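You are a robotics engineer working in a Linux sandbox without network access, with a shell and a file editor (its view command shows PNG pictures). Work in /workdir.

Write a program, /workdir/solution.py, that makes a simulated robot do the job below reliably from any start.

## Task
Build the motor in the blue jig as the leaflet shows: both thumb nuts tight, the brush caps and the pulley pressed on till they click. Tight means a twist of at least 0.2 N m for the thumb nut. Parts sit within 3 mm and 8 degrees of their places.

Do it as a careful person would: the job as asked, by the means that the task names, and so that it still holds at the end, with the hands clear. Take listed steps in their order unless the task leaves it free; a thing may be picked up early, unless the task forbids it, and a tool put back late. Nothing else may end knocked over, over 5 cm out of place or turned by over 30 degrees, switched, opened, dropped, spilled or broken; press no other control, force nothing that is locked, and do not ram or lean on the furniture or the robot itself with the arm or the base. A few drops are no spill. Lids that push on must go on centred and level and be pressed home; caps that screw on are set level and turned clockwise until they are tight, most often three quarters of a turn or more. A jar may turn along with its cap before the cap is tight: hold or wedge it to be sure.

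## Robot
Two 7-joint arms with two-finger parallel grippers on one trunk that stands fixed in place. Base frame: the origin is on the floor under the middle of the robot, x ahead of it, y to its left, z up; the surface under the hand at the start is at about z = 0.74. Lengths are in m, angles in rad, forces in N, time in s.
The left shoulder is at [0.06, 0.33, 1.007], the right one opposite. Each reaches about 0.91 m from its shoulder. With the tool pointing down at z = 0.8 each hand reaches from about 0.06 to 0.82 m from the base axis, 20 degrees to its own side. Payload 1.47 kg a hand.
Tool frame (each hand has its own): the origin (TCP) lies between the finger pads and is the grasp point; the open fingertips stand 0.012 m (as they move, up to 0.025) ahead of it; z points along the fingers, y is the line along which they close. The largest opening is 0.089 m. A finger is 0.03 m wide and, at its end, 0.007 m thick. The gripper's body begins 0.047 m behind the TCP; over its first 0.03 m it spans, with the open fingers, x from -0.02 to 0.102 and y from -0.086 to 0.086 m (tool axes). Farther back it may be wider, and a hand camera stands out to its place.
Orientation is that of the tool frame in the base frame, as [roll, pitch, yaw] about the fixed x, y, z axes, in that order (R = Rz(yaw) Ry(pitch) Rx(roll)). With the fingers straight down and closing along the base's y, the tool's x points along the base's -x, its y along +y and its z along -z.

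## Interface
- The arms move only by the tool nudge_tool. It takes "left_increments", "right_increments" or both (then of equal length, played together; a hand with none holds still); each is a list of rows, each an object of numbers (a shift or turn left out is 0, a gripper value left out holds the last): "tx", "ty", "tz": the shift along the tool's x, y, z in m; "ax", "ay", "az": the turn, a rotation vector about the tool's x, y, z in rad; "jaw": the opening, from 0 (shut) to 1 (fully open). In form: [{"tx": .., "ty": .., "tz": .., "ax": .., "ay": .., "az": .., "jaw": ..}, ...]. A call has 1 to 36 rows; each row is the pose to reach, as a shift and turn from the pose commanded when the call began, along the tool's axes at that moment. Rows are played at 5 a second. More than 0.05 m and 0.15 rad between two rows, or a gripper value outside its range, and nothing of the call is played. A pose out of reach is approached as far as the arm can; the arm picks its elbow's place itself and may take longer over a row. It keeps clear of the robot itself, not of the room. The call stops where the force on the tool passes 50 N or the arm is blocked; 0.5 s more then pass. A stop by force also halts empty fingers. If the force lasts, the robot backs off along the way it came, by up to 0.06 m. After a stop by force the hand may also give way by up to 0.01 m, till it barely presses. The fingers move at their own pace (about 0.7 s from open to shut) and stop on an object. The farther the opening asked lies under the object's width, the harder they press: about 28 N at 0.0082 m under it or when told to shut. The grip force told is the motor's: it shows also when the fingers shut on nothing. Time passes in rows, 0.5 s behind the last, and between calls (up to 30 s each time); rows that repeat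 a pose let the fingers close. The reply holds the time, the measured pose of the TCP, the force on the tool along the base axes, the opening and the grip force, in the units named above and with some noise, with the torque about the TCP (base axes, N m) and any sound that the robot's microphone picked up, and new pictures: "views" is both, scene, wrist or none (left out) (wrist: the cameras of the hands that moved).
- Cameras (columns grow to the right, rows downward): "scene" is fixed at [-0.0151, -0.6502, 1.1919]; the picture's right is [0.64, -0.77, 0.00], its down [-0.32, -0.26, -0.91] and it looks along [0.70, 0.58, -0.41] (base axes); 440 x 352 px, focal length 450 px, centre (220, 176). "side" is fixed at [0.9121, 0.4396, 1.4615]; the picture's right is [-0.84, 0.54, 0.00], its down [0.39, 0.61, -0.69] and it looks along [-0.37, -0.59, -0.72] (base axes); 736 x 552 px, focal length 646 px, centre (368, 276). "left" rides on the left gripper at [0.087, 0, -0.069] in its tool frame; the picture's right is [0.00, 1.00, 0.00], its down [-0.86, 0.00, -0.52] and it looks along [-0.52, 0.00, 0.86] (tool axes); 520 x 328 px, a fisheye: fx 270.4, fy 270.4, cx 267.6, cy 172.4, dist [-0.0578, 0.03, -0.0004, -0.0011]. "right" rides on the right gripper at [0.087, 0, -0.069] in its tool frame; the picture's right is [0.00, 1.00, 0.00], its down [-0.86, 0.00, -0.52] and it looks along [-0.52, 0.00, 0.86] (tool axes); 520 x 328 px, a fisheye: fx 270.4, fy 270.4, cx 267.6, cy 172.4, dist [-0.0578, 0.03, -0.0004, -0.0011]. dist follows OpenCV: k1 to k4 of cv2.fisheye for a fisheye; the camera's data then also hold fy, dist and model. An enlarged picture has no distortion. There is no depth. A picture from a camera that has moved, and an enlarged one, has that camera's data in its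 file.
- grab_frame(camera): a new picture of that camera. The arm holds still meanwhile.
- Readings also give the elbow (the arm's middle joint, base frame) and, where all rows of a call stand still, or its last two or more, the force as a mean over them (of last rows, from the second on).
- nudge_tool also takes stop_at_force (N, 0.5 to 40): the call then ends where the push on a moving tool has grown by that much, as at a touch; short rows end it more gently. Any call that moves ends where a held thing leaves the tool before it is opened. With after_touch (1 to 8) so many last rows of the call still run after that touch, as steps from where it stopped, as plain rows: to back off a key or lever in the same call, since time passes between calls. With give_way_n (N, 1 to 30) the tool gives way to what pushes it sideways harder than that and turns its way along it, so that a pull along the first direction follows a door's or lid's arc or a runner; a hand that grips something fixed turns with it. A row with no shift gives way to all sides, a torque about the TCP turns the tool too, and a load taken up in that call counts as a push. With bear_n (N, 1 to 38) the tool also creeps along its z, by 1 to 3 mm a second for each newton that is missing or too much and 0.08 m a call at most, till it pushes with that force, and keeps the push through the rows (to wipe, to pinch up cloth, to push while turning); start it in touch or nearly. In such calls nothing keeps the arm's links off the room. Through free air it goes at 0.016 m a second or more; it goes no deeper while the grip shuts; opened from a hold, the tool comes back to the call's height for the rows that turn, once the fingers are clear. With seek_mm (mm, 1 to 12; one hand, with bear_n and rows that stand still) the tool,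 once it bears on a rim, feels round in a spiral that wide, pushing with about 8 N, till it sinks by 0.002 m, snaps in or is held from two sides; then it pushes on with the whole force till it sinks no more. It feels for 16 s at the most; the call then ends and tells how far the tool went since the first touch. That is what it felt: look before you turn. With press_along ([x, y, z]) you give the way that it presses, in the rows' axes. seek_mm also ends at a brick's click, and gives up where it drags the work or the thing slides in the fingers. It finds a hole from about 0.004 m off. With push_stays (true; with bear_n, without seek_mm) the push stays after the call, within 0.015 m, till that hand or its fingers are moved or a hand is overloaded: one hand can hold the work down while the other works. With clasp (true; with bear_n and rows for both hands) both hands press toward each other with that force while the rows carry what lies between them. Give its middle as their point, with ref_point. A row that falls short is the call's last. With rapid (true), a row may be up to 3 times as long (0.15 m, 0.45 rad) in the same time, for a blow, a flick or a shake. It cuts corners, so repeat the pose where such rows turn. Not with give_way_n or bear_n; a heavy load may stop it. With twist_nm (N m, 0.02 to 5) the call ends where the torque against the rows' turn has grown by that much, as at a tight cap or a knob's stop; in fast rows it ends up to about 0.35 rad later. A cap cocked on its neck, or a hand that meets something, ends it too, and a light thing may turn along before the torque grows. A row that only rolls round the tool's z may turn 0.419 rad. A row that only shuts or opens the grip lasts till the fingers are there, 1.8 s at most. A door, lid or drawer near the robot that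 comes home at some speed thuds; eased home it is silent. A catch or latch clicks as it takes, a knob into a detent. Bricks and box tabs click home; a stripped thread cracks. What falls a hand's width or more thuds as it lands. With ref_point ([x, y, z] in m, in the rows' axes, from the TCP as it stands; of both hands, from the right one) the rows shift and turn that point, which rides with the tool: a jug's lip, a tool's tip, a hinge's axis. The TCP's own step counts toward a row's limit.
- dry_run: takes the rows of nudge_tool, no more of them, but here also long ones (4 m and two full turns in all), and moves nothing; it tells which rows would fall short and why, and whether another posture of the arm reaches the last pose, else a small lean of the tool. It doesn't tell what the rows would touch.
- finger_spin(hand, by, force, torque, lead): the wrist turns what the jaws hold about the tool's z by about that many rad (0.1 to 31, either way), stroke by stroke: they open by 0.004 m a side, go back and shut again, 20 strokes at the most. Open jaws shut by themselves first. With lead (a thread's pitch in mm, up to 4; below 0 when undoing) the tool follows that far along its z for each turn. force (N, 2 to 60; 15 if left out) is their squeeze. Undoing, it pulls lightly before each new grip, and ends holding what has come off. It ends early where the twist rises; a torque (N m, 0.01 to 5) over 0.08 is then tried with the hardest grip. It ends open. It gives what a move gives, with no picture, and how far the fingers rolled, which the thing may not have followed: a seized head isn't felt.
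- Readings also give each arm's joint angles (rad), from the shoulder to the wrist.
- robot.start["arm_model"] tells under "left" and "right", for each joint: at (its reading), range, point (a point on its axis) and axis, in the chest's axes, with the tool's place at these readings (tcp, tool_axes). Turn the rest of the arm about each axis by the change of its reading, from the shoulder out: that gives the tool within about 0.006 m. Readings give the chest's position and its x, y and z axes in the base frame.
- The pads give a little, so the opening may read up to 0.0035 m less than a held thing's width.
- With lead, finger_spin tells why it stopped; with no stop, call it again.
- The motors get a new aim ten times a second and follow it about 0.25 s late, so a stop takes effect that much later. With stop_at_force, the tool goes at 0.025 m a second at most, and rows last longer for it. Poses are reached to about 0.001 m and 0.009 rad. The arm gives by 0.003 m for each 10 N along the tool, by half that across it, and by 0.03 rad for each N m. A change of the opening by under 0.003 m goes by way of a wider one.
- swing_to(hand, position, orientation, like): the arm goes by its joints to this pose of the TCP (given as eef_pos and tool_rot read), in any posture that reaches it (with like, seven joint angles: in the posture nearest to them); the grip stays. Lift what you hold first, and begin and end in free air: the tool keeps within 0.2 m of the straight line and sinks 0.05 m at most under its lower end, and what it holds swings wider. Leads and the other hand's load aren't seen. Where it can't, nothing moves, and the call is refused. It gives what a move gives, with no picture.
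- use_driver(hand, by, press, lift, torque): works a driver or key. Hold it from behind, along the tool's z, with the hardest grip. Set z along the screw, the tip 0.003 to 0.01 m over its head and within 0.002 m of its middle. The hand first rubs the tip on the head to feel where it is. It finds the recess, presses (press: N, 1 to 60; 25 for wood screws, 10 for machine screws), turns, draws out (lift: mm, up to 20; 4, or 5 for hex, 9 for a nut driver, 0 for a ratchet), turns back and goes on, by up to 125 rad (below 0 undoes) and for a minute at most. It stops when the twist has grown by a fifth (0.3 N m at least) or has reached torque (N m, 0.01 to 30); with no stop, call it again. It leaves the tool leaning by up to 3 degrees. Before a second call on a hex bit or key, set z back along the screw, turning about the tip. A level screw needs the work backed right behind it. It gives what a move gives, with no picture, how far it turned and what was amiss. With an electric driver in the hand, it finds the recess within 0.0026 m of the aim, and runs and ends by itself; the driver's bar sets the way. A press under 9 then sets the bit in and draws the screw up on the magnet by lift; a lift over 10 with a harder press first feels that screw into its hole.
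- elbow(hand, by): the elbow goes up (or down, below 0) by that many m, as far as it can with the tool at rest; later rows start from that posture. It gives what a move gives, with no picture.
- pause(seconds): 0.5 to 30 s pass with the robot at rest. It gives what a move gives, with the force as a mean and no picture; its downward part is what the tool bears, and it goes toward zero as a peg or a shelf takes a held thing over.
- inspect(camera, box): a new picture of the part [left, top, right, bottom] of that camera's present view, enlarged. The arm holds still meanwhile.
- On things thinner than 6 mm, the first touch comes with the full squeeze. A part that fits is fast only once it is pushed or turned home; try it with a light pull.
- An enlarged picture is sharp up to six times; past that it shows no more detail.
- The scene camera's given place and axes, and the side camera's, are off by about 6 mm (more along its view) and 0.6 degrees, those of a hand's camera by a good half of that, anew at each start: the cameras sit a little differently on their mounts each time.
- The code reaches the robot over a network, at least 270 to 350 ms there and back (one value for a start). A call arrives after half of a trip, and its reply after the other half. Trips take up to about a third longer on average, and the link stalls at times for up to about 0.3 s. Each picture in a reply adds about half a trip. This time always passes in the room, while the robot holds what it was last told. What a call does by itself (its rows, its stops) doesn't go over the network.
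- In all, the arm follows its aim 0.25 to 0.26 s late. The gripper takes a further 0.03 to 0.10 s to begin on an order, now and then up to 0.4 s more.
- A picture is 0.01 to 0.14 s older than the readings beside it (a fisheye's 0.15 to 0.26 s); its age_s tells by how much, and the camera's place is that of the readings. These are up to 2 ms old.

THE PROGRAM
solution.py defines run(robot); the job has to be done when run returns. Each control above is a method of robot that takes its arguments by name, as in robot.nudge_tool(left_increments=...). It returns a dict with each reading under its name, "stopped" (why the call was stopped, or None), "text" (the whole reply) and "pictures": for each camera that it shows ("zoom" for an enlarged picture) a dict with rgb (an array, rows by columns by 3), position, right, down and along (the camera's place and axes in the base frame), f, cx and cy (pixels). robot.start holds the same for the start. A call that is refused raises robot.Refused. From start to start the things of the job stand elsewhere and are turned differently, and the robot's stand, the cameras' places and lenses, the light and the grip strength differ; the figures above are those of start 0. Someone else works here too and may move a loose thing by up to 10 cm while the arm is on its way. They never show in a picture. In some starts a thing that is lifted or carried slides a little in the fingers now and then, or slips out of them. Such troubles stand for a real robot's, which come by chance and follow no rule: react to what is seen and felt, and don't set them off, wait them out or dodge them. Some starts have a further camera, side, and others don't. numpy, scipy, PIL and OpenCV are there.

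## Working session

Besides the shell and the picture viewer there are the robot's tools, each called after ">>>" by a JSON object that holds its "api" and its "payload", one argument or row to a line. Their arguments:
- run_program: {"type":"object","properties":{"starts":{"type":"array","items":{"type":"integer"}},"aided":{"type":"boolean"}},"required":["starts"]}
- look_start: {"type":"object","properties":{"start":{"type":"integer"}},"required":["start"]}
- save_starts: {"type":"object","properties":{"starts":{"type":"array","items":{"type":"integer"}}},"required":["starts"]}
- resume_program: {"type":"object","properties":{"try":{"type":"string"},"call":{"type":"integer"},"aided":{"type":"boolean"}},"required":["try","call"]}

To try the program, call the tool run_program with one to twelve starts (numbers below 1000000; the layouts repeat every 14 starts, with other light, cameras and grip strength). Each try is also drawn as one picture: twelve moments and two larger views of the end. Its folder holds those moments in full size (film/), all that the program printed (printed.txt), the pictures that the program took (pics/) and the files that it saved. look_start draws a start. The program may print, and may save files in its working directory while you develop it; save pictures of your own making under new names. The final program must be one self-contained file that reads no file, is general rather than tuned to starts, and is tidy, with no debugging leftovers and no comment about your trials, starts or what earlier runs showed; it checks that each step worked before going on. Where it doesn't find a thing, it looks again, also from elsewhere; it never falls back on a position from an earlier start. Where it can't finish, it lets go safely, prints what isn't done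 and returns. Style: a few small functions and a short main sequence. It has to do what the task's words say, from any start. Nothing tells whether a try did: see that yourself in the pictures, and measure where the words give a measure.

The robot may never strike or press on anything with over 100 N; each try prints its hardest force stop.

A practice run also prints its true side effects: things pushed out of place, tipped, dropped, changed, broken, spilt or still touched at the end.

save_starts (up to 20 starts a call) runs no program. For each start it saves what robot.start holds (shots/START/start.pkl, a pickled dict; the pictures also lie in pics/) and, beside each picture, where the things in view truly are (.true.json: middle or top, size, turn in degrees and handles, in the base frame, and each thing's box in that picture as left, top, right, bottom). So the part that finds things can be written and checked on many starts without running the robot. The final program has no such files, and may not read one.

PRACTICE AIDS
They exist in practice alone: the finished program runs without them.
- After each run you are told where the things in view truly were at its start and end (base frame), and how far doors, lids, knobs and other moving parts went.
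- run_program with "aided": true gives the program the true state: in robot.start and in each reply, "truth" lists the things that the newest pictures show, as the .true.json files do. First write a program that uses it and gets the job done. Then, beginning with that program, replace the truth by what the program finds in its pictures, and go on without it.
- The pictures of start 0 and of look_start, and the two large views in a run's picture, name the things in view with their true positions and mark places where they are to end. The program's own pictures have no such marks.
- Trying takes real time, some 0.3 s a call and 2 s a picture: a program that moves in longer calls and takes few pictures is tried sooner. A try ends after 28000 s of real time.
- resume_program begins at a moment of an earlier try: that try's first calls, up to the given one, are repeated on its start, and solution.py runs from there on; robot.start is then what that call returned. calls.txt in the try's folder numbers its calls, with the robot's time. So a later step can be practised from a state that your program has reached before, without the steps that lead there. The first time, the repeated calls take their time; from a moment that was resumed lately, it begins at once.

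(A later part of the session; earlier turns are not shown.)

```bash
cd /workdir; cat src/c_view.py src/d_hand.py
```

```text
# ---------------------------------------------------------------- pictures

def camera_pose(picture):
    matrix = pose(*1000 * np.array(picture["position"]))
    matrix[:3, :3] = Rotation.from_matrix(np.array([picture[k] for k in ("right", "down", "along")]).T).as_matrix()
    return matrix


class View:
    """A picture with its camera, and with the gripper that may stand in it."""

    def __init__(self, picture, camera, tool=None, opening=0.0):
        self.rgb = np.asarray(picture["rgb"], np.float32)
        self.size = np.array(self.rgb.shape[1::-1])
        self.focal, self.centre = picture["f"], np.array([picture["cx"], picture["cy"]]) - 0.5
        self.fisheye = picture["dist"] if picture.get("model") == "fisheye" else None
        self.camera, self.tool = camera, tool
        self.fingers = [block(half_x, half_y, back, front, x=x, y=y)
                        for x, y, half_x, half_y, back, front in (finger_boxes(opening) if tool is not None else ())]

    def pixels(self, local):
        if self.fisheye is None:
            return self.centre + self.focal * local[:, :2] / np.maximum(local[:, 2:], 1.0)
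        radius = np.hypot(local[:, 0], local[:, 1]) + 1e-9
        angle = np.minimum(np.arctan2(radius, local[:, 2]), 1.5)
        bent = angle * np.polyval([*self.fisheye[::-1], 1.0], angle ** 2)
        return self.centre + self.focal * local[:, :2] * (bent / radius)[:, None]

    def project(self, points):
        return self.pixels(carry(inv(self.camera), points))

    def colours(self, pixels):
        """The picture's colours at a table of pixel places."""
        return cv2.remap(self.rgb, pixels.astype(np.float32), None, cv2.INTER_LINEAR, borderMode=cv2.BORDER_REPLICATE)

    def frames(self, pixels):
        inside = np.all((pixels > 3) & (pixels < self.size - 4), axis=1)
        return inside if self.fisheye is None else inside & (norm(pixels - self.centre, axis=1) < 0.93 * self.focal)

    def shows(self, points, things=(), slack=0.3):
        """Which points are in the picture, and behind neither the fingers nor the things (kind, pose)."""
        seen = self.frames(self.project(points))
        screens = [(solid, place) for kind, place in things for solid in kind.solids]
        for solid, place in screens + [(solid, self.tool) for solid in self.fingers]:
            back = inv(place)
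            seen[seen] = ~solid.hides(carry(back, points[seen]), carry(back, self.camera[:3, 3]),
                                      np.broadcast_to(slack, len(points))[seen])
        return seen

    @cached_property
    def tones(self):
        """Brightness, red over green and green over blue, each against the green table; nan on the fingers."""
        tones = np.log(self.rgb + 8) @ np.float32([[1 / 3, 1, 0], [1 / 3, -1, 1], [1 / 3, 0, -1]])
        lit = tones[self.rgb.min(axis=2) >= min(50, np.median(self.rgb.min(axis=2)))]
        green = lit[:, 2] - lit[:, 1]
        tones -= np.median(lit[green >= np.median(green)], axis=0)
        hidden = np.zeros(tones.shape[:2], np.uint8)
        for solid in self.fingers:
            cv2.fillConvexPoly(hidden, cv2.convexHull(self.project(carry(self.tool, solid.corners)).astype(np.int32)), 1)
        tones[cv2.dilate(hidden, np.ones((9, 9))) > 0] = np.nan
        return tones

    def scale(self, point):
        """Pixels to the mm at a point."""
        local = carry(inv(self.camera), point)
        return self.focal / (local[2] if self.fisheye is None else norm(local))


def outline(view, kind, place, others=()):
    """Points on the edges that the view should show of a part (in its own frame), with their normals in the picture."""
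    pieces = [(rim, np.roll(rim, -1, axis=0), 0.3) for solid in kind.solids for rim in solid.rims]
    if carry(inv(place), view.camera[:3, 3])[2] > kind.height:
        pieces += [(mark, np.roll(mark, -1, axis=0), 3.0) for mark in kind.marks]
    for solid in kind.solids:
        hull = cv2.convexHull(view.project(carry(place, solid.corners)).astype(np.float32), returnPoints=False)[:, 0]
        a, b = solid.corners[hull], solid.corners[np.roll(hull, -1)]
        flanks = abs(a[:, 2] - b[:, 2]) > 2
        pieces.append((a[flanks], b[flanks], 0.3))
    begin, end = (np.vstack([piece[k] for piece in pieces]) for k in (0, 1))
    slack = np.concatenate([np.full(len(piece[0]), piece[2]) for piece in pieces])
    lengths = norm(end - begin, axis=1)
    steps = (np.arange(600) + 0.5) * lengths.sum() / 600
    index = np.searchsorted(np.cumsum(lengths), steps)
    along = (end - begin)[index] / lengths[index, None]
    points = end[index] - along * (np.cumsum(lengths)[index] - steps)[:, None]
    seen = view.shows(carry(place, points), [(kind, place), *others], slack[index])
    points, along = points[seen], along[seen]
    tangents = view.project(carry(place, points + 0.1 * along)) - view.project(carry(place, points))
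    return points, tangents[:, ::-1] * [1, -1] / (norm(tangents, axis=1)[:, None] + 1e-12)


class Edges:
    """What a view shows across the expected edges of a part, up to a span to either side."""

    def __init__(self, view, kind, place, span, others=()):
        self.view = view
        self.points, self.normals = outline(view, kind, place, others)
        if len(self.points) < 20:
            return
        self.scale = view.scale(carry(place, kind.middle))
        self.step = max(0.5, span * self.scale / 16)
        self.half = int(span * self.scale / self.step) + 5
        self.spots = view.project(carry(place, self.points))
        across = self.step * np.arange(-self.half, self.half + 1)
        shades = np.log(view.colours(self.spots[:, None] + self.normals[:, None] * across[:, None]) + 25)
        slope = norm(ndimage.gaussian_filter1d(shades, 1.3, axis=1, order=1, mode="nearest"), axis=2)
        self.strength = slope / (slope + 0.06)

    def shift(self, place, camera=None):
        """How many pixels each point moves along its normal for another pose of the part or the camera."""
        local = carry(inv(self.view.camera if camera is None else camera) @ place, self.points)
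        return np.sum((self.view.pixels(local) - self.spots) * self.normals, axis=1)

    def nearest(self):
        """For each point, how many pixels off the nearest clear edge lies, and how strong that is."""
        left, middle, right = self.strength[:, :-2], self.strength[:, 1:-1], self.strength[:, 2:]
        offsets = np.arange(1 - self.half, self.half) + (right - left) / (4 * middle - 2 * left - 2 * right + 1e-9)
        peaks = np.where((middle > left) & (middle >= right), middle, 0.0)
        best = np.arange(len(peaks)), np.argmax(peaks / (1 + (offsets / 4) ** 2), axis=1)
        return np.where(peaks[best] > 0, offsets[best] * self.step, 99.0), peaks[best]


ON_TABLE, SHIFTS, UPRIGHT = np.eye(6)[[0, 1, 5]], np.eye(6)[:3], np.eye(6)[[0, 1, 2, 5]]


def fit(views, kind, place, ways=ON_TABLE, spans=(4.0, 1.5, 0.6), others=()):
    """Lays a part's edges on those in the views, by shifts and turns about its middle (rows of ways).

    Returns the pose, and the share of its edges that the views bear out.
    """
    if kind.turns > 2:
        ways = ways[abs(ways[:, 3:] @ place[:3, 2]) < 0.9]
    ways = ways / [1, 1, 1, kind.size, kind.size, kind.size]

    def moved(amounts):
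        centre = pose(*carry(place, kind.middle))
        return centre @ twist(amounts @ ways) @ inv(centre) @ place

    for span in spans:
        found = [edges for view in views if len((edges := Edges(view, kind, place, span, others)).points) >= 20]
        if not found:
            return place, 0.0
        slopes = [np.array([edges.shift(moved(0.1 * way)) / 0.1 for way in np.eye(len(ways))]) for edges in found]
        trials = np.array(list(itertools.product(np.linspace(-span, span, 17 - 2 * len(ways)), repeat=len(ways))))
        merit = 0.0
        for edges, slope in zip(found, slopes):
            columns = np.clip(np.rint(trials @ slope / edges.step).astype(int) + edges.half, 0, 2 * edges.half)
            merit = merit + edges.strength[np.arange(len(edges.points)), columns].sum(axis=1)
        place = moved(trials[np.argmax(merit)])
    found = [edges for view in views if len((edges := Edges(view, kind, place, 0.4, others)).points) >= 20]
    if not found:
        return place, 0.0
    slope = np.hstack([[edges.shift(moved(0.1 * way)) / 0.1 for way in np.eye(len(ways))] for edges in found]).T
    offsets, strength = np.hstack([edges.nearest() for edges in found])
    play = np.concatenate([np.full(len(edges.points), max(1.0, 0.3 * edges.scale)) for edges in found])
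    amounts = np.zeros(len(ways))
    for _ in range(6):
        weights = strength / (1 + ((offsets - slope @ amounts) / play) ** 2) ** 2
        amounts = np.linalg.solve(slope.T * weights @ slope + 0.1 * np.eye(len(ways)), slope.T @ (weights * offsets))
    return moved(amounts), np.mean((abs(offsets - slope @ amounts) < play) & (strength > 0.2))


# ---------------------------------------------------------------- hands

FULL_OPENING = 88.7
ARM_LENGTH = 644.0
WRIST_RANGE = 2.95
WRIST_BALL = np.vstack([circle(50, -25), circle(35, -42), circle(15, -52)])
ROW_KEYS = ("tx", "ty", "tz", "ax", "ay", "az")


def tip_length(opening):
    """How far the fingertips stand ahead of the TCP: they swing on links of 55 mm."""
    return np.sqrt(55.0 ** 2 - (opening / 2 - 8.9) ** 2) - 30.0


def finger_boxes(opening):
    """The fingers as rows of (middle x, middle y, half x, half y, back z, front z) in the tool frame."""
    half, tip = opening / 2, tip_length(opening)
    return [box for side in (-1, 1) for box in (
        (0, side * (half + 3.5), 15, 3.5, tip - 70, tip),
        (0, side * (half + 10), 9, 3.5, tip - 70, tip - 9),
        (0, side * (half + 15), 15, 8, tip - 70, tip - 36),
        (0, side * (half + 30), 9, 9, tip - 80, tip - 48),
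        (0, side * (half + 44), 9, 9, tip - 100, tip - 62))]


def tool_pose(place, heading, lean=(0.0, 0.0)):
    """Fingers down, the camera toward the heading, and the whole leant about a level axis."""
    return twist([*place, *lean, 0]) @ pose(yaw=heading, roll=PI)


def heading_and_lean(tool):
    axis = np.array([tool[1, 2], -tool[0, 2], 0.0])
    lean = axis * np.arctan2(norm(axis), -tool[2, 2]) / max(norm(axis), 1e-9)
    return bearing((twist([0, 0, 0, *-lean]) @ tool)[:, 0]), lean[:2]


class Hand:
    """One arm with its gripper and its camera."""

    def __init__(self, robot, name):
        self.robot, self.name = robot, name
        self.side = 1 if name == "left" else -1
        self.load, self.origin = None, None     # what it holds, in the tool frame, and where that came from
        self.clicked, self.mishaps = False, []
        start = self.read(robot.start)
        self.aim = self.tool
        self.shoulder = 1000 * (np.array(start["chest position"]) + start["arm_model"][name]["point"][0])
        picture = start["pictures"].get(name) or robot.grab_frame(camera=name)["pictures"][name]
        self.given_mount = self.mount = inv(self.tool) @ camera_pose(picture)
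        self.first_view = View(picture, self.tool @ self.mount, self.tool, self.opening)

    def read(self, reply):
        roll, pitch, yaw = reply[self.name + "_tool_rot"]
        self.tool = pose(*1000 * np.array(reply[self.name + "_eef_pos"]), yaw, pitch, roll)
        self.opening = 1000 * reply[self.name + "_gripper_width"]
        self.force = np.array(reply[self.name + "_wrist_force"])
        self.torque = np.array(reply[self.name + "_torque"])  #dev
        self.joints = np.array(reply[self.name + "_joint angles"])
        self.wrist = self.side * self.joints[6]
        self.clicked |= bool(re.search("heard:.*(snap|click)", reply["text"]))
        return reply

    def outward(self, tool):
        return bearing(tool[:3, 3] - self.shoulder)

    def stretch(self, tool):
        """How far from the shoulder the wrist must at least be for this pose."""
        x, y, z = (self.shoulder - tool[:3, 3]) @ tool[:3, :3]
        return np.hypot(np.hypot(x, y) - 76.0, z + 247.0)

    def wrist_at(self, tool):
        return wrap(heading_and_lean(tool)[0] - self.outward(tool))

    def wrist_points(self, tool):
        """Points on the underside of the wrist, which stands behind the gripper and toward the shoulder."""
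        inward = twist([0, 0, 0, *heading_and_lean(tool)[1], 0]) @ twist([0, 0, 0, 0, 0, self.outward(tool) + PI])
        return carry(tool, [0, 0, -247]) + 76 * inward[:3, 0] + WRIST_BALL

    def reaches(self, tool):
        return self.stretch(tool) < ARM_LENGTH - 4 and abs(self.wrist_at(tool)) < WRIST_RANGE

    def upright_at(self, point, wrist=None):
        """Fingers down at a point, with the wrist at an angle or about as it is."""
        wrist = np.clip(self.wrist, -2.6, 2.6) if wrist is None else wrist
        return tool_pose(point, bearing(point - self.shoulder) + wrist)

    def drawn_in(self, tool):
        """The pose, shifted toward the shoulder as far as the arm's length asks for."""
        out = self.outward(tool)
        for _ in range(100):
            if self.stretch(tool) < ARM_LENGTH:
                break
            tool = pose(-4 * np.cos(out), -4 * np.sin(out)) @ tool
        return tool

    def play(self, poses, opening=None, **options):
        """Runs the poses as the rows of one call. Returns why it was stopped, or None."""
        steps = np.array([untwist(inv(self.aim) @ target) for target in poses]) / [1000, 1000, 1000, 1, 1, 1]
        steps[:, 5] = np.unwrap(steps[:, 5])
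        jaw = {} if opening is None else {"jaw": float(np.clip(opening / FULL_OPENING, 0, 1))}
        rows = [dict(zip(ROW_KEYS, step), **jaw) for step in steps.round(7).tolist()]
        reply = self.read(self.robot.nudge_tool(**{self.name + "_increments": rows}, **options))
        if reply["stopped"] or "bear_n" in options or "out of reach" in reply["text"] or not self.is_at(poses[-1], 12):
            self.aim = self.tool
        else:
            # The hand lands a little off at random, so one reading tells only part of where it is aimed.
            self.aim = poses[-1] @ twist(untwist(inv(poses[-1]) @ self.tool) * 0.35 * (norm(self.force) < 6))
        if self.load and (self.opening < 2 or "left the tool" in reply["text"]):
            name, self.load = self.load.kind.name, None
            raise Trouble(f"the {name} slipped out of the fingers")
        return reply["stopped"]

    def is_at(self, tool, within=5.0):
        miss = untwist(inv(tool) @ self.tool)
        return max(norm(miss[:3]), 150 * norm(miss[3:])) < within

    def way(self, targets, step):
        """Poses along straight lines through the targets, turning the way round that the wrist allows."""
        heading, lean = heading_and_lean(self.aim)
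        unwound = self.outward(self.aim) + self.wrist
        states = [np.r_[self.aim[:3, 3], unwound + wrap(heading - unwound), lean]]
        for target in targets:
            heading, lean = heading_and_lean(target)
            turn = wrap(heading - states[-1][3])
            if abs(turn) > 0.1 and abs(states[-1][3] + turn - self.outward(target)) > 3.2:
                turn = self.outward(target) + self.wrist_at(target) - states[-1][3]
            end = np.r_[target[:3, 3], states[-1][3] + turn, lean]
            count = max(norm((end - states[-1])[:3]) / step, norm((end - states[-1])[3:]) / 0.12)
            if count > 0.02 or target is targets[-1]:
                states += [*np.linspace(states[-1], end, int(count) + 2)[1:], end]
        return [self.drawn_in(tool_pose(state[:3], state[3], state[4:])) for state in states[1:]]

    def move(self, *targets, opening=None, step=40.0):
        """Goes through free air from target to target. Tells whether it got to the last one."""
        poses = self.way(targets, step)
        poses.append(end := poses[-1])
        while poses:
            turns = np.cumsum([norm(untwist(inv(a) @ b)[3:]) for a, b in zip([self.aim] + poses, poses[:36])])
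            count = int(np.sum(turns < 3.0))
            if stopped := self.play(poses[:count], opening):
                raise Trouble(f"the {self.name} hand was {stopped}")
            poses = poses[count:] if self.is_at(poses[count - 1], 8) else []
        return self.is_at(end)

    def fly(self, *targets, opening=None):
        """Moves high over the table; where the arm ends up cramped, it swings into an easy posture and comes again."""
        if self.move(*targets, opening=opening) and max(abs(self.joints[[0, 2]])) < 2.75:
            return
        log('  cramped', self.joints)  #dev
        easy = self.upright_at(self.shoulder + [480, -70 * self.side, 60])
        self.move(raised(self.aim, easy[2, 3] - self.aim[2, 3]), easy)
        self.read(self.robot.swing_to(
            hand=self.name, position=(easy[:3, 3] / 1000).tolist(), orientation=[PI, 0.0, bearing(easy[:, 0])],
            like=[-self.side * self.outward(easy), 0.5, 0, 1.8, 0, 1, self.side * self.wrist_at(easy)]))
        self.aim = self.tool
        if not self.move(*(targets[1:] or targets), opening=opening):
            raise Trouble(f"the {self.name} arm fell short")

    def set_opening(self, opening):
        self.play([self.aim] * 2, opening)

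    def roll(self, wrist, opening, step=0.41, **options):
        """Sets the opening, then rolls the wrist to an angle. Returns why it was stopped, or None."""
        angle = self.wrist - wrist
        return self.play([self.aim @ pose(yaw=part) for part in np.linspace(0, angle, int(abs(angle) / step) + 2)],
                         opening, **options)

    def look(self, point=None, radius=0.0):
        """A picture of the hand's camera: all of it, or enlarged round a point."""
        if point is None:
            picture = self.robot.grab_frame(camera=self.name)["pictures"][self.name]
        else:
            local = carry(inv(self.tool @ self.mount), point)
            lens = self.first_view
            half = np.clip(lens.focal * radius / norm(local), 43, lens.size[1] / 2 - 1)
            middle = np.clip(lens.pixels(local[None])[0], half, lens.size - half)
            box = [int(value) for value in (*(middle - half), *(middle + half))]
            picture = self.robot.inspect(camera=self.name, box=box)["pictures"]["zoom"]
        tool = camera_pose(picture) @ inv(self.given_mount)
        tool[:3, 3] = self.tool[:3, 3]
        return View(picture, tool @ self.mount, tool, self.opening)
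```

```bash
cd /workdir; cat src/e_find.py src/f_plan.py
```

```text
# ---------------------------------------------------------------- finding things

ROUGH_TABLE = 740.0
NEAR, FAR = 280.0, 930.0


def disc(radius):
    return np.uint8(np.hypot(*np.mgrid[-radius:radius + 1, -radius:radius + 1]) < radius + 0.5)


class Chart:
    """Several views laid onto level planes; on each plane, what lies at that height comes out sharp."""
    CELL = 2.0

    def __init__(self, views, table, low, high, earlier=None):
        self.views, self.table, self.earlier = views, table, earlier
        self.grid = np.dstack(np.meshgrid(*(np.arange(a, b, self.CELL) for a, b in zip(low, high)), indexing="ij"))
        self.planes = {}

    def plane(self, height):
        """The median tones of the views at a height over the table."""
        if height not in self.planes:
            points = np.insert(self.grid.reshape(-1, 2), 2, self.table + height, axis=1)
            layers = []
            for view in self.views:
                pixels = view.project(points)
                pixels[~view.frames(pixels)] = -9
                layers.append(cv2.remap(view.tones, np.float32(pixels.reshape(self.grid.shape)), None, cv2.INTER_LINEAR,
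                                        borderValue=(np.nan,) * 3))
            layers = np.sort(np.stack(layers, axis=-1))
            seen = np.isfinite(layers).sum(axis=-1, keepdims=True)
            middle = np.concatenate([(seen - 1) // 2, seen // 2], axis=-1)
            self.planes[height] = np.nan_to_num(np.take_along_axis(layers, middle, axis=-1).mean(axis=-1))
        return self.planes[height]

    def likeness(self, tone, height):
        return np.exp(-0.5 * norm((self.plane(height) - tone) / (np.abs(tone) * 0.2 + [0.3, 0.04, 0.05]), axis=2) ** 2)

    @cached_property
    def clutter(self):
        """Where anything stands on the table."""
        tones = self.plane(7)
        strange = (norm(tones[..., 1:], axis=2) > 0.1) | (tones[..., 0] < -0.8)
        return cv2.morphologyEx(np.uint8(ndimage.binary_fill_holes(strange)), cv2.MORPH_OPEN, disc(3))

    @cached_property
    def leaflets(self):
        """Where the leaflets stand: they are wide, and reach to the back of the table."""
        labels = ndimage.label(cv2.morphologyEx(self.clutter, cv2.MORPH_OPEN, np.ones((15, 31))))[0]
        return np.isin(labels, labels[self.grid[..., 0] > FAR - 10]) & (labels > 0)

    @cached_property
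    def rack(self):
        """Where the wooden rack lies."""
        wood = cv2.morphologyEx(np.uint8(self.likeness(WOOD, 7) > 0.1), cv2.MORPH_CLOSE, disc(8))
        return cv2.morphologyEx(wood, cv2.MORPH_OPEN, np.ones((15, 15))) > 0

    def spots(self, tone, inner, outer, height, count):
        """The best places for a ring of this tone with none of it farther outside, as (merit, point)."""
        reach = int(outer / self.CELL) + 7
        radii = self.CELL * np.hypot(*np.mgrid[-reach:reach + 1, -reach:reach + 1])
        ring, around = (radii >= inner) & (radii <= outer), abs(radii - outer - 8) < 4
        merit = cv2.filter2D(self.likeness(tone, height), -1, ring / ring.sum() - around / around.sum())
        merit[(self.earlier or self).leaflets] = 0
        peaks = (merit == ndimage.maximum_filter(merit, 13)) & (merit > max(0.08, 0.25 * merit.max()))
        found = [(value, np.r_[point, self.table + height]) for value, point in zip(merit[peaks], self.grid[peaks])]
        return sorted(found, key=lambda spot: -spot[0])[:count]

    def best_views(self, point, others):
        views = [view for view in self.views if view.shows(point[None], others)[0]]
        return sorted(views, key=lambda view: -view.scale(point))[:5]

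    def denies(self, thing, others):
        """Whether the views show well that the thing is not at its place."""
        views = [view for view in self.best_views(thing.middle, others) if view.scale(thing.middle) > 0.75]
        return len(views) > 1 and fit(views, *thing, ON_TABLE, (3, 1), others)[1] < 0.45

    def candidates(self, kind, others, attitudes=(np.eye(4),)):
        """Places where the views show such a part, apart from the other things, as (merit, thing), the best first."""
        found = []
        for attitude in attitudes:
            inner, outer, height = kind.patch
            anchor = carry(attitude, [0, 0, height])
            lowest = min(0.0, carry(attitude, kind.corners)[:, 2].min())
            turn = PI if kind.turns == 2 else 0.0
            if abs(attitude[2, 2]) < 0.99:
                inner, turn = 0, 2 * PI
            for merit, spot in self.spots(kind.tone, inner, outer, round(anchor[2] - lowest), kind.count + 4):
                if any(covers(other, spot) for other in others):
                    continue
                near = [other for other in others if norm(other.middle - spot) < 110]
                views = self.best_views(spot, near)
                guesses = [pose(*spot[:2], self.table - lowest, yaw) @ pose(*-anchor[:2]) @ attitude
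                           for yaw in np.linspace(0, turn, int(turn * kind.size / 11) + 1, endpoint=False)]
                place = max((fit(views[:3], kind, guess, spans=(6,)) for guess in guesses), key=lambda hit: hit[1])[0]
                place = fit(views, kind, place, SHIFTS, (kind.height / 10 + 2, 2), near)[0]
                place, support = fit(views, kind, place, UPRIGHT, (1.5,), near)
                found.append((support * merit ** 0.25, Thing(kind, place)))
                log('   cand', kind.name, merit, support, short(place))  #dev
        return sorted(found, key=lambda hit: -hit[0])


def covers(thing, point):
    """Whether a point lies within the thing, as seen from above."""
    shadow = cv2.convexHull(np.float32(carry(thing.place, thing.kind.corners)[:, :2]))
    return cv2.pointPolygonTest(shadow, (float(point[0]), float(point[1])), False) > 0


def views_round(hand, jig):
    """Enlarged pictures of the jig from all sides, with the jig in different places of the lens."""
    views, middle = [], carry(jig, JIG.middle)
    outward, way = hand.outward(jig), np.copysign(1, hand.wrist)
    for turn, lean, sight, distance in (
            (2.7, (0, 0), (0, 0.05), 290), (1.7, (0.3, -0.15), (0.45, -0.25), 270), (0.7, (0, -0.4), (-0.4, -0.3), 300),
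            (-0.4, (0, -0.15), (0, 0), 270), (-1.5, (-0.3, -0.15), (0, -0.35), 250),
            (-2.6, (0, -0.35), (-0.45, -0.2), 330), (-2.7, (0, 0), (0.4, -0.3), 260)):
        tool = tool_pose((0, 0, 0), outward + way * turn, pose(yaw=outward)[:2, :2] @ lean)
        ray = np.r_[sight, 1.0]
        tool[:3, 3] = middle - carry(tool @ hand.mount, distance * ray / norm(ray))
        tool[2, 3] = max(tool[2, 3], jig[2, 3] + 185)
        hand.fly(hand.drawn_in(tool))
        views.append(hand.look(middle, 95))
    return views


def calibrate(albums, jig):
    """Finds how each camera truly sits on its hand, from that hand's views of the jig. Returns the jig's pose."""
    pairs = [(index, view) for index, album in enumerate(albums.values()) for view in album]
    views = [view for _, view in pairs]
    jig = max((fit(views[::4], JIG, jig @ pose(yaw=yaw), spans=(20, 6)) for yaw in np.arange(0, PI, PI / 8)),
              key=lambda hit: sum(fit([view], JIG, hit[0], spans=(8,))[1] for view in views[::4]))[0]
    places = [fit([view], JIG, fit([view], JIG, jig, spans=(16, 6))[0], UPRIGHT, (5, 2))[0] for view in views]
    mounts = [hand.mount for hand in albums]
    for loss in ("soft_l1", "cauchy", "cauchy"):
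        found = [(index, Edges(view, JIG, place, 0.4)) for (index, view), place in zip(pairs, places)]
        found = [(index, edges, *edges.nearest()) for index, edges in found if len(edges.points) >= 20]

        def corrected(x):
            return jig @ pose(*x[:4]), [mount @ twist(change) for mount, change in zip(mounts, x[4:].reshape(-1, 6))]

        def misfit(x):
            place, seats = corrected(x)
            return np.concatenate([(edges.shift(place, edges.view.tool @ seats[index]) - offsets) * (strength > 0.2)
                                   for index, edges, offsets, strength in found])

        jig, mounts = corrected(least_squares(misfit, np.zeros(4 + 6 * len(mounts)), loss=loss, f_scale=0.7,
                                              x_scale="jac").x)
        places = [jig] * len(views)
        for index, view in pairs:
            view.camera = view.tool @ mounts[index]
    if min(fit(album, JIG, jig, spans=())[1] for album in albums.values()) < 0.5:
        raise Trouble("the pictures of the jig do not agree")
    for hand, mount in zip(albums, mounts):
        hand.mount = mount
    return jig


# ---------------------------------------------------------------- planning

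RACK_HEIGHT, PEG_HEIGHT = 6.0, 42.0
PICK_GAP, RELEASE_GAP = 10.0, 5.0
TRAVEL_HEIGHT = 160.0
LEANS = np.radians(sorted(range(-170, 181, 10), key=abs))


def box_points(x, y, half_x, half_y, back, front, step=3.0):
    """Points all over the surface of a box."""
    axes = [np.linspace(low, high, int((high - low) / step) + 2)
            for low, high in ((x - half_x, x + half_x), (y - half_y, y + half_y), (back, front))]
    points = np.stack(np.meshgrid(*axes, indexing="ij"), axis=-1)
    skin = np.ones(points.shape[:3], bool)
    skin[1:-1, 1:-1, 1:-1] = False
    return points[skin]


@cache
def gripper_points(width, opening):
    """The room that the gripper takes while its fingers go from an opening to a width, in the tool frame."""
    boxes = [(0, 0, 20, 50, -77, -47, 5), (0, 0, 37, 52, -170, -77, 6), (0, 0, 48, 48, -300, -170, 12),
             (-45, 0, 13, 17, -127, -85, 5), (89, 0, 15, 15, -100, -65, 5), (65, 0, 30, 10, -135, -100, 6)]
    return np.vstack([box_points(*box) for box in boxes + finger_boxes(width) + finger_boxes(opening)])


def cloud(hand):
    """Points all over the hand and its load, in the tool frame."""
    points = gripper_points(round(hand.opening), round(hand.opening))
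    return np.vstack([points, carry(hand.load.place, hand.load.kind.corners)]) if hand.load else points


class Relief:
    """The heights of all that stands on the table, to tell how much room there is for a hand that comes from above."""
    MARGINS = (1, 3, 6, 12)

    def __init__(self, corner, ground, things):
        self.corner, self.table = corner, float(ground.min())
        heights = ground.copy()
        for kind, place in things:
            for solid in kind.solids:
                points = carry(place, solid.corners)
                cells = np.rint(points[:, 1::-1] - corner[::-1]).astype(np.int32)
                shadow = cv2.fillConvexPoly(np.zeros(ground.shape, np.uint8), cv2.convexHull(cells), 1) > 0
                heights[shadow] = np.maximum(heights[shadow], points[:, 2].max())
        self.layers = [cv2.dilate(heights, disc(margin)) for margin in self.MARGINS]

    def room(self, points):
        """How many of the margins the points keep."""
        cells = np.clip(np.rint(points[:, :2] - self.corner).astype(int), 0, np.array(self.layers[0].shape) - 1)
        for kept, layer in enumerate(self.layers):
            if np.any(points[:, 2] < layer[cells[:, 0], cells[:, 1]] + 0.8):
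                return kept
        return len(self.layers)


def ground_of(chart, things):
    """The table's heights, mm by mm, with all that is not one of the things: leaflets, the rack, other people's work."""
    unknown = chart.clutter.copy()
    for kind, place in things:
        cells = np.int32((carry(place, kind.corners)[:, 1::-1] - chart.grid[0, 0, ::-1]) / chart.CELL)
        shadow = cv2.fillConvexPoly(np.zeros_like(unknown), cv2.convexHull(cells), 1)
        unknown[cv2.dilate(shadow, disc(int(3 + min(kind.height, 50) / 5))) > 0] = 0
    unknown = cv2.morphologyEx(unknown, cv2.MORPH_OPEN, disc(5))
    heights = np.where(unknown, 10 + 2 * chart.CELL * ndimage.distance_transform_edt(unknown), 0).clip(0, 120)
    heights[chart.rack] = RACK_HEIGHT
    for kind, place in things:
        if kind is SLEEVE:
            heights[norm(chart.grid - place[:2, 3], axis=2) < 4] = PEG_HEIGHT * (place[2, 2] > 0.9)
    behind = np.cumsum(np.cumsum(chart.leaflets, axis=0) > 0, axis=0) * chart.CELL
    heights = np.maximum(heights, np.minimum(3 * behind, 290))
    return np.float32(np.kron(heights, np.ones((2, 2))) + chart.table)


def grip_on(kind, hold, lean, shift, stances):
    """The tool's pose in the part's frame, for a lean about the closing line, and how deep the pads reach.

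    The fingertips go as deep as the part's band allows, and stay off the table in each stance of the part.
    """
    _, x, yaw = hold
    low, high = kind.band
    grip = pose(x, 0, (low + high) / 2, yaw, -lean, PI)
    depth = (high - low) / 2
    for stance in stances:
        up = stance[2, :3]
        floor = low if up[2] > 0.9 else (kind.corners @ up).min() + 1.7
        along, _, ahead = up @ grip[:3, :3]
        depth = min(depth, (up @ grip[:3, 3] - floor - 15 * abs(along) - along * shift) / max(-ahead, 1e-3))
    return grip @ pose(-shift, 0, depth - tip_length(hold[0])), depth


@dataclass
class Plan:
    """Which hand takes a thing, how, and where to. Start and goal are those of its look-alike poses that suit the grip."""
    cost: float
    hand: Hand
    thing: Thing
    width: float
    grip: np.ndarray
    start: np.ndarray
    goal: Seat


def look_alikes(seats):
    return [replace(seat, place=seat.place @ pose(yaw=yaw))
            for seat in seats for yaw in np.linspace(0, 2 * PI, seat.kind.turns, endpoint=False)]


def stance_cost(hand, relief, place, grip, width, gap):
    """What speaks against holding a part like this at a place; infinite where it cannot be done."""
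    tool = place @ grip
    high = tool.copy()
    high[2, 3] += max(0.0, relief.table + TRAVEL_HEIGHT - place[2, 3])
    if not (hand.reaches(tool) and hand.reaches(high)) or relief.room(hand.wrist_points(tool)) < 2:
        return np.inf
    cost = (np.inf, 3.0, 1.2, 0.4, 0.0)[relief.room(carry(tool, gripper_points(width, width + gap)))]
    sight = np.linspace(carry(tool, hand.mount[:3, 3]), carry(tool, [0, 0, tip_length(width) - 4]), 50)[:-6]
    cost += (2.0, 0.6, 0.3, 0.1, 0.0)[relief.room(sight)]
    cost += sum(3.0 for failed in hand.mishaps if norm((tool - failed) / [0.7, 0.7, 0.7, 25]) < 1)
    return cost + (hand.wrist_at(tool) / PI) ** 4 + 2 * (hand.stretch(high) / ARM_LENGTH) ** 6


def best_stance(hand, relief, seats, grip, width, gap):
    costs = [stance_cost(hand, relief, seat.release, grip, width, gap) for seat in seats]
    return min(costs), seats[np.argmin(costs)]


def grips(kind, starts, goals):
    """The grips that point down, with the closing line level, at some starts and goals: (cost, width, grip, those)."""
    for lean, hold in itertools.product(LEANS, kind.holds):
        turn = pose(yaw=hold[2], pitch=-lean, roll=PI)
        ends = [[seat for seat in end if abs((up := seat.place[2] @ turn)[1]) < 0.05 and -up[2] > np.cos(seat.most_lean)]
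                for end in (starts, goals)]
        if all(ends):
            stances = [end[0].place for end in ends]
            tilts = np.arccos([min(1.0, -stance[2] @ turn[:, 2]) for stance in stances])
            cost = sum(2.5 * tilts + tilts ** 4)
            for shift in (0, 7, -7, 10, -10, 12, -12)[:7 if max(tilts) > 0.3 else 5]:
                grip, depth = grip_on(kind, hold, lean, shift, stances)
                if depth > 0.5:
                    yield cost + abs(shift) / 8 + 3 * (1 - 2 * depth / np.ptp(kind.band)), hold[0], grip, ends


def plan_move(hands, relief, thing, seats):
    """The best way to take a thing to one of the seats, or None."""
    best, least = None, np.inf
    options = grips(thing.kind, look_alikes([Seat(*thing)]), look_alikes(seats))
    for (cost, width, grip, (starts, goals)), hand in itertools.product(sorted(options, key=lambda hit: hit[0]), hands):
        if cost >= least:
            break
        taking, start = best_stance(hand, relief, starts, grip, width, PICK_GAP)
        if cost + taking < least:
            leaving, goal = best_stance(hand, relief, goals, grip, width, RELEASE_GAP)
            if cost + taking + leaving < least:
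                least = cost + taking + leaving
                best = Plan(least, hand, thing, width, grip, start.place, goal)
    return best
```

```bash
cd /workdir; cat src/g_bench.py dev.py build.py lg.sh ld.py
```

```text
# ---------------------------------------------------------------- the bench

LOOKING_HEIGHT = 210.0
WORK_PLACE = 385.0


class Bench:
    """Both hands, and what is known of the table."""

    def __init__(self, robot):
        self.hands = [Hand(robot, name) for name in ("left", "right")]
        self.hand = None                    # the one that is at work
        self.table, self.jig, self.motor = ROUGH_TABLE, None, None
        self.chart, self.corner, self.ground = None, None, None
        self.built, self.loose, self.ever_seen = [], [], []

    def things(self, *without):
        built = [Thing(seat.kind, self.motor @ seat.place) for seat in self.built]
        return [self.jig] + built + [thing for thing in self.loose if thing not in without]

    def around(self, thing):
        """The things that may hide part of this one."""
        return [other for other in self.things() if (distance := norm(other.middle - thing.middle)) < 140
                and (other.kind is not thing.kind or distance > 10)]

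    def relief(self, *without):
        return Relief(self.corner, self.ground, self.things(*without))

    def aloft(self, hand, tool):
        """The pose, raised till the hand and its load pass over all parts."""
        return hand.drawn_in(raised(tool, max(0.0, self.table + TRAVEL_HEIGHT - carry(tool, cloud(hand))[:, 2].min())))

    def route(self, hand, tool):
        """Up, across and down; round the leaflet where that is in the way."""
        up, over = self.aloft(hand, hand.aim), self.aloft(hand, tool)
        relief = self.ground is not None and self.relief()
        if relief and any(relief.room(carry(on_way, cloud(hand))) < 3 for on_way in hand.way([up, over], 20)
                          if apart(on_way, up) > 10):
            log('  detour')  #dev
            return up, *(pose(min(0.0, self.jig.place[0, 3] - end[0, 3])) @ end for end in (up, over)), over, tool
        return up, over, tool

    def park(self, hand):
        hand.fly(*self.route(hand, hand.upright_at(hand.shoulder + [400, 210 * hand.side, 0])))

    def take_turn(self, hand):
        if hand is not self.hand:
            self.park(self.hands[hand.side > 0])
            self.hand = hand

    def travel(self, hand, tool, opening=None):
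        self.take_turn(hand)
        hand.fly(*self.route(hand, tool), opening=opening)

    def hand_for(self, point):
        """The hand at work if it reaches the point with its fingers down, else the nearer one."""
        if self.hand.stretch(self.hand.upright_at(point)) < ARM_LENGTH - 10:
            return self.hand
        return self.hands[int(point[1] < 0)]

    def views_from(self, stations, height=LOOKING_HEIGHT):
        """Wide pictures from above these places, looking away from the robot."""
        views = []
        for x, y in stations:
            hand, point = self.hands[int(y < 0)], np.array([x, y, self.table + height])
            wrist = np.clip(np.copysign(PI, hand.wrist) - hand.outward(pose(*point)), -2.85, 2.85)
            self.travel(hand, hand.drawn_in(hand.upright_at(point, wrist)), FULL_OPENING)
            views.append(hand.look())
        return views

    def find_jig(self):
        """Finds the blue jig, and from it how the cameras sit on the hands."""
        views = [hand.first_view for hand in self.hands]
        for lanes in ((), (100, -100), (-350, 350)):
            views += self.views_from([(520, lane) for lane in lanes], 260)
            spots = Chart(views, self.table, (250, -700), (900, 700)).spots(JIG.tone, *JIG.patch, 1)
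            log('jig', spots)  #dev
            if spots and spots[0][0] > 0.3:
                break
        else:
            raise Trouble("the blue jig was not found")
        rough, albums = pose(*spots[0][1][:2], self.table), {}
        for hand in self.hands:
            self.take_turn(hand)
            albums[hand] = views_round(hand, rough)
        self.jig = Thing(JIG, calibrate(albums, rough))
        self.table, self.motor = self.jig.place[2, 3], raised(self.jig.place, JIG.height)
        log('jig', short(self.jig.place))  #dev

    def missing(self):
        return [kind for kind in PARTS + [SOCKET] if sum(thing.kind is kind for thing in self.things()) < kind.count]

    def tours(self, near):
        """Sets of places to look from: round a point, over the whole work place, and between the places of that."""
        x, y = self.jig.place[:2, 3]
        if near is not None:
            yield np.clip(near, (x - 130, y - 330), (x + 100, y + 330)) + [(-90, -70), (30, -70), (30, 70), (-90, 70)]
        for lanes, rows in ((range(-320, 321, 160), (-220, -100, 20, 130)), (range(-400, 401, 160), (-160, -40, 80))):
            lanes = sorted(y + np.array(lanes), key=lambda lane: (lane * self.hand.side < 0, abs(lane)))
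            yield [(x + row, lane) for index, lane in enumerate(lanes) for row in rows[::1 - 2 * (index % 2)]]

    def find_parts(self, wanted, near=None):
        """Looks for the loose parts, from more and more places till those of the wanted kinds are found."""
        y = self.jig.place[1, 3]
        for stations in self.tours(near):
            chart = Chart(self.views_from(stations), self.table, (NEAR, y - 500), (FAR, y + 500), self.chart)
            self.loose = [thing for thing in self.loose if not chart.denies(thing, self.around(thing))]
            log('missing', [kind.name for kind in self.missing()])  #dev
            if not self.chart:
                self.chart, self.corner = chart, chart.grid[0, 0]
                self.recognise(chart, first=True)
            self.recognise(chart, first=False)
            self.ground = ground_of(self.chart, [self.jig] + self.ever_seen)
            if not set(wanted) & set(self.missing()):
                return

    def recognise(self, chart, first):
        """Adds the missing parts that the chart shows: at first only those that stand upright in the work place."""
        for kind in self.missing():
            attitudes = [pose()] + ([] if first or kind is SOCKET else kind.toppled)
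            for merit, thing in chart.candidates(kind, self.things()[1:], attitudes):
                inside = abs(thing.middle[1] - self.jig.place[1, 3]) < WORK_PLACE
                taken = any(covers(other, thing.middle) for other in self.things()[1:])
                if merit > (0.5 if first else 0.45 if inside else 0.6) and (inside or not first) \
                        and not taken and kind in self.missing():
                    self.settle(thing)
                    self.loose.append(thing)
                    self.ever_seen.append(Thing(*thing))
                    log('found', kind.name, merit, short(thing.place))  #dev

    def settle(self, thing):
        """Sets a thing's height to that of what it stands on."""
        floor = 0.0
        if covers(self.jig, thing.middle):
            floor = JIG.height
        elif thing.kind is not SOCKET and self.chart.rack[norm(self.chart.grid - thing.middle[:2], axis=2) < 2].any():
            floor = RACK_HEIGHT
        thing.place[2, 3] = self.table + floor - min(0.0, (thing.kind.corners @ thing.place[2, :3]).min())

    def stopovers(self, kind, attitude=None):
        """Seats where a part can wait: for the armature its socket, else places on the table with room round them."""
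        sockets = [thing.place for thing in self.loose if thing.kind is SOCKET]
        if kind is ARMATURE and sockets and attitude is None:
            return [Seat(kind, raised(sockets[0], 12), 12, SOCKET_TOP)]
        room = ndimage.distance_transform_edt(self.relief().layers[0][::4, ::4] < self.table + 1) * 4 - kind.size
        points = self.corner + 4 * np.dstack(np.indices(room.shape))
        merit = np.minimum(room, 60) - 0.15 * norm(points - (470, self.jig.place[1, 3] / 2), axis=2)
        merit[(room < 8) | (abs(points[..., 0] - 530) > 160)] = -np.inf
        turn = 2 * PI if attitude is not None else PI if kind.turns == 2 else 0.1
        seats = []
        for _ in range(3):
            if np.isfinite(merit.max()):
                spot = points[merit == merit.max()][0]
                merit[norm(points - spot, axis=2) < 70] = -np.inf
                seats += [Seat(kind, pose(*spot, self.table, yaw) @ kind.resting(pose() if attitude is None else attitude))
                          for yaw in np.arange(0, turn, PI / 6)]
        return seats

    def plan(self, things, seats, *without):
        """The best way to take one of the things to one of the seats, or None."""
        plans = [plan_move(self.hands, self.relief(thing, *without), thing, seats) for thing in things]
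        return min(filter(None, plans), key=lambda plan: plan.cost, default=None)

    def view_motor(self, seats, turn=0.0):
        """Looks at the motor from above, and follows its place by the upper one of the end bells in these seats."""
        point = np.r_[self.motor[:2, 3], self.table + LOOKING_HEIGHT]
        hand = self.hand_for(point)
        wrist = np.clip(hand.wrist - np.copysign(turn, hand.wrist), -2.8, 2.8)
        self.travel(hand, hand.drawn_in(hand.upright_at(point, wrist) @ pose(-30)))
        view = hand.look(carry(self.motor, [0, 0, 70]), 80)
        for seat in [seat for seat in seats if seat.kind in (STUDDED_BELL, TOP_BELL)][-1:]:
            bell = Thing(seat.kind, self.motor @ seat.place)
            place, support = fit([view], *bell, ON_TABLE, (5, 1.5), self.around(bell))
            log('  motor', support, short(inv(self.jig.place) @ place)[[0, 1, 5]])  #dev
            if support > 0.4:
                self.motor = place @ inv(seat.place)
        return view

    def check_seat(self, seat):
        """Makes sure that the seat's part is at its place, if need be from a second side. Returns its pose."""
        for turn in (0.0, 2.0):
            view = self.view_motor(self.built + [seat], turn)
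            part = Thing(seat.kind, raised(self.motor @ seat.place, seat.short * (seat.kind is NUT)))
            place, support = fit([view], *part, ON_TABLE, (3, 1), self.around(part))
            log('  sits', support, short(inv(part.place) @ place)[[0, 1, 5]], 'z', *(lambda hit: (hit[1], hit[0][2, 3] - place[2, 3]))(fit([view], part.kind, place, SHIFTS, (6, 2, 1), self.around(part))))  #dev
            if turn and support > 0.2: return place  #dev
            if support > 0.4 and apart(place, part.place) < 3:
                return place
        raise Trouble(f"the {seat.kind.name} is not seen at its place")


# ---- development hooks
import traceback as _tb, pickle as _pk, time as _tm, builtins as _bi, os as _os
np.set_printoptions(precision=2,suppress=True,linewidth=170)
_LIVE=__name__=='<run_path>'
_f=open('out.txt','a') if _LIVE else None
_T0=_tm.time(); _S=dict(calls=0,t=0,views=0)
def log(*a): _bi.print('[%d c%d v%d]'%(_S['t'],_S['calls'],_S['views']-1),*[round(float(x),2) if isinstance(x,(float,np.floating)) else x for x in a],file=_f,flush=True)
def short(T): return np.r_[T[:3,3],np.degrees(Rotation.from_matrix(T[:3,:3]).as_euler('xyz'))].round(2)
if _LIVE:
    _vi=View.__init__
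    def _vinit(s,picture,camera,tool=None,opening=0.0):
        _vi(s,picture,camera,tool,opening)
        q=dict(picture); q['rgb']=cv2.imencode('.jpg',np.ascontiguousarray(picture['rgb'][...,::-1]),[1,98,cv2.IMWRITE_JPEG_SAMPLING_FACTOR,cv2.IMWRITE_JPEG_SAMPLING_FACTOR_444])[1]
        with open('views.pkl','ab') as g: _pk.dump((q,camera,tool,opening),g)
        s.n=_S['views']; _S['views']+=1
    View.__init__=_vinit
class Spy:
    def __init__(s,r): s._r=r; s.start=r.start; s.Refused=r.Refused
    def __getattr__(s,n):
        f=getattr(s._r,n)
        def g(**k):
            try: r=f(**k)
            except s.Refused as e: log('REFUSED',n,str(e)); raise
            _S['calls']+=1; _S['t']=r.get('time',_S['t'])
            ex=[l for l in r['text'].split('\n') if not l.startswith(('left_','right_','chest','time')) and 'joints allow' not in l and 'times; it has' not in l]
            if (ex and n not in('grab_frame','inspect')) or r.get('stopped'): log('   >',n,ex,'STOPPED:'+str(r['stopped']) if r.get('stopped') else '')
            if r.get('truth'): _S['truth']=r['truth']
            return r
        return g
def keep(b):
    th=lambda L:[(t.kind.name,t.place) for t in L]
    _pk.dump(dict(mounts=[(h.mount,h.given_mount) for h in b.hands],jig=b.jig.place,motor=b.motor,built=len(b.built),seen=th(b.ever_seen),hand=b.hand.name,loose=th(b.loose),corner=b.corner,ground=cv2.imencode('.png',np.uint16(np.rint(b.ground-b.table)))[1]),open('state%d.pkl'%_S['calls'],'wb'))
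import sys,glob
# build.py [extra files...] : concatenates src/*.py and extras into solution.py; lib.py = src + dev
src=''.join(open(f).read() for f in sorted(glob.glob('src/*.py')))
open('lib.py','w').write(src+open('dev.py').read())
if len(sys.argv)>1:
    if sys.argv[1]=='final': open('solution.py','w').write(''.join(l for l in src.splitlines(True) if not l.rstrip().endswith('#dev')).rstrip()+'\n')
    else: open('solution.py','w').write(src+open('dev.py').read()+''.join(open(f).read() for f in sys.argv[1:]))
#!/bin/bash
# compact log
grep -v ' found \| cand ' $1/out.txt | sed -E 's/ +/ /g; s/\[ /[/g; s/ \]/]/g' | sed -E 's/the commanded pose is now the measured one/CMD=MEAS/g'
import pickle,glob,numpy as np,cv2,sys
from PIL import Image
def run_dir(n): return sorted(glob.glob('runs/%03d_*'%n))[0] if n>=0 else sorted(glob.glob('runs/*'))[n]
def load(n): return pickle.load(open(run_dir(n)+'/log.pkl','rb'))
def tile(ims,out='v/a.png',cols=4,scale=1,labels=None):
    ims=[cv2.resize(np.ascontiguousarray(i),None,fx=scale,fy=scale,interpolation=cv2.INTER_AREA if scale<1 else cv2.INTER_CUBIC) for i in ims]
    h=max(i.shape[0] for i in ims);w=max(i.shape[1] for i in ims); cols=min(cols,len(ims))
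    M=np.zeros((h*((len(ims)+cols-1)//cols),w*cols,3),np.uint8)
    for k,i in enumerate(ims):
        if i.ndim==2: i=np.dstack([i]*3)
        if labels: cv2.putText(i,str(labels[k]),(3,14),0,0.5,(255,255,0),1,cv2.LINE_AA)
        M[(k//cols)*h:(k//cols)*h+i.shape[0],(k%cols)*w:(k%cols)*w+i.shape[1]]=i
    Image.fromarray(M).save(out)
np.set_printoptions(precision=4,suppress=True,linewidth=160)
def ray(p,uv):
    q=(np.atleast_2d(uv)-[p['cx'],p['cy']])/p['f']
    if p.get('model')=='fisheye':
        td=np.hypot(*q.T); t=td.copy(); k=p['dist']
        for _ in range(10): t=td/(1+k[0]*t**2+k[1]*t**4+k[2]*t**6+k[3]*t**8)
        c=np.c_[q*(np.sin(t)/td)[:,None],np.cos(t)]
    else: c=np.c_[q,np.ones(len(q))]
    return c@np.array([p['right'],p['down'],p['along']])
def onz(p,uv,z):
    d=ray(p,np.array(uv,float)); return p['position']+d*((z-p['position'][2])/d[:,2])[:,None]
def views(d):
    import lib
    out=[]
    with open(d+'/views.pkl','rb') as f:
        while True:
            try: q,c,t,o=pickle.load(f)
            except EOFError: break
            out.append((q,c,t,o))
    class L:
        def __len__(s): return len(out)
        def __getitem__(s,i):
            if isinstance(i,slice): return [s[k] for k in range(len(out))[i]]
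            q,c,t,o=out[i]; v=lib.View(dict(q,rgb=cv2.imdecode(q['rgb'],1)[...,::-1]),c,t,o); v.n=i; return v
    return L()
def u8(a): return np.ascontiguousarray(np.clip(a,0,255).astype(np.uint8))
def draw(v,items,others=(),zoom=1,crop=None,gamma=1):
    import lib
    im=cv2.resize(u8(255*(v.rgb/255)**gamma),None,fx=zoom,fy=zoom,interpolation=cv2.INTER_CUBIC); allp=[]
    for k,(kind,T) in enumerate(items):
        X,n=lib.outline(v,kind,T,others); uv=(v.project(lib.carry(T,X))+.5)*zoom-.5; allp.append(uv)
        for u in uv: cv2.circle(im,tuple(np.rint(u*16).astype(int)),10,(255,0,255),-1,cv2.LINE_AA,4)
    if crop:
        c=np.vstack(allp); c=(c.min(0)+c.max(0))/2; im=cv2.getRectSubPix(im,(crop,crop),tuple(map(float,c)))
    return im
def sdir(s): return ('runs/008_start%d' if s in(0,1,7) else 'runs/009_start%d')%s
```

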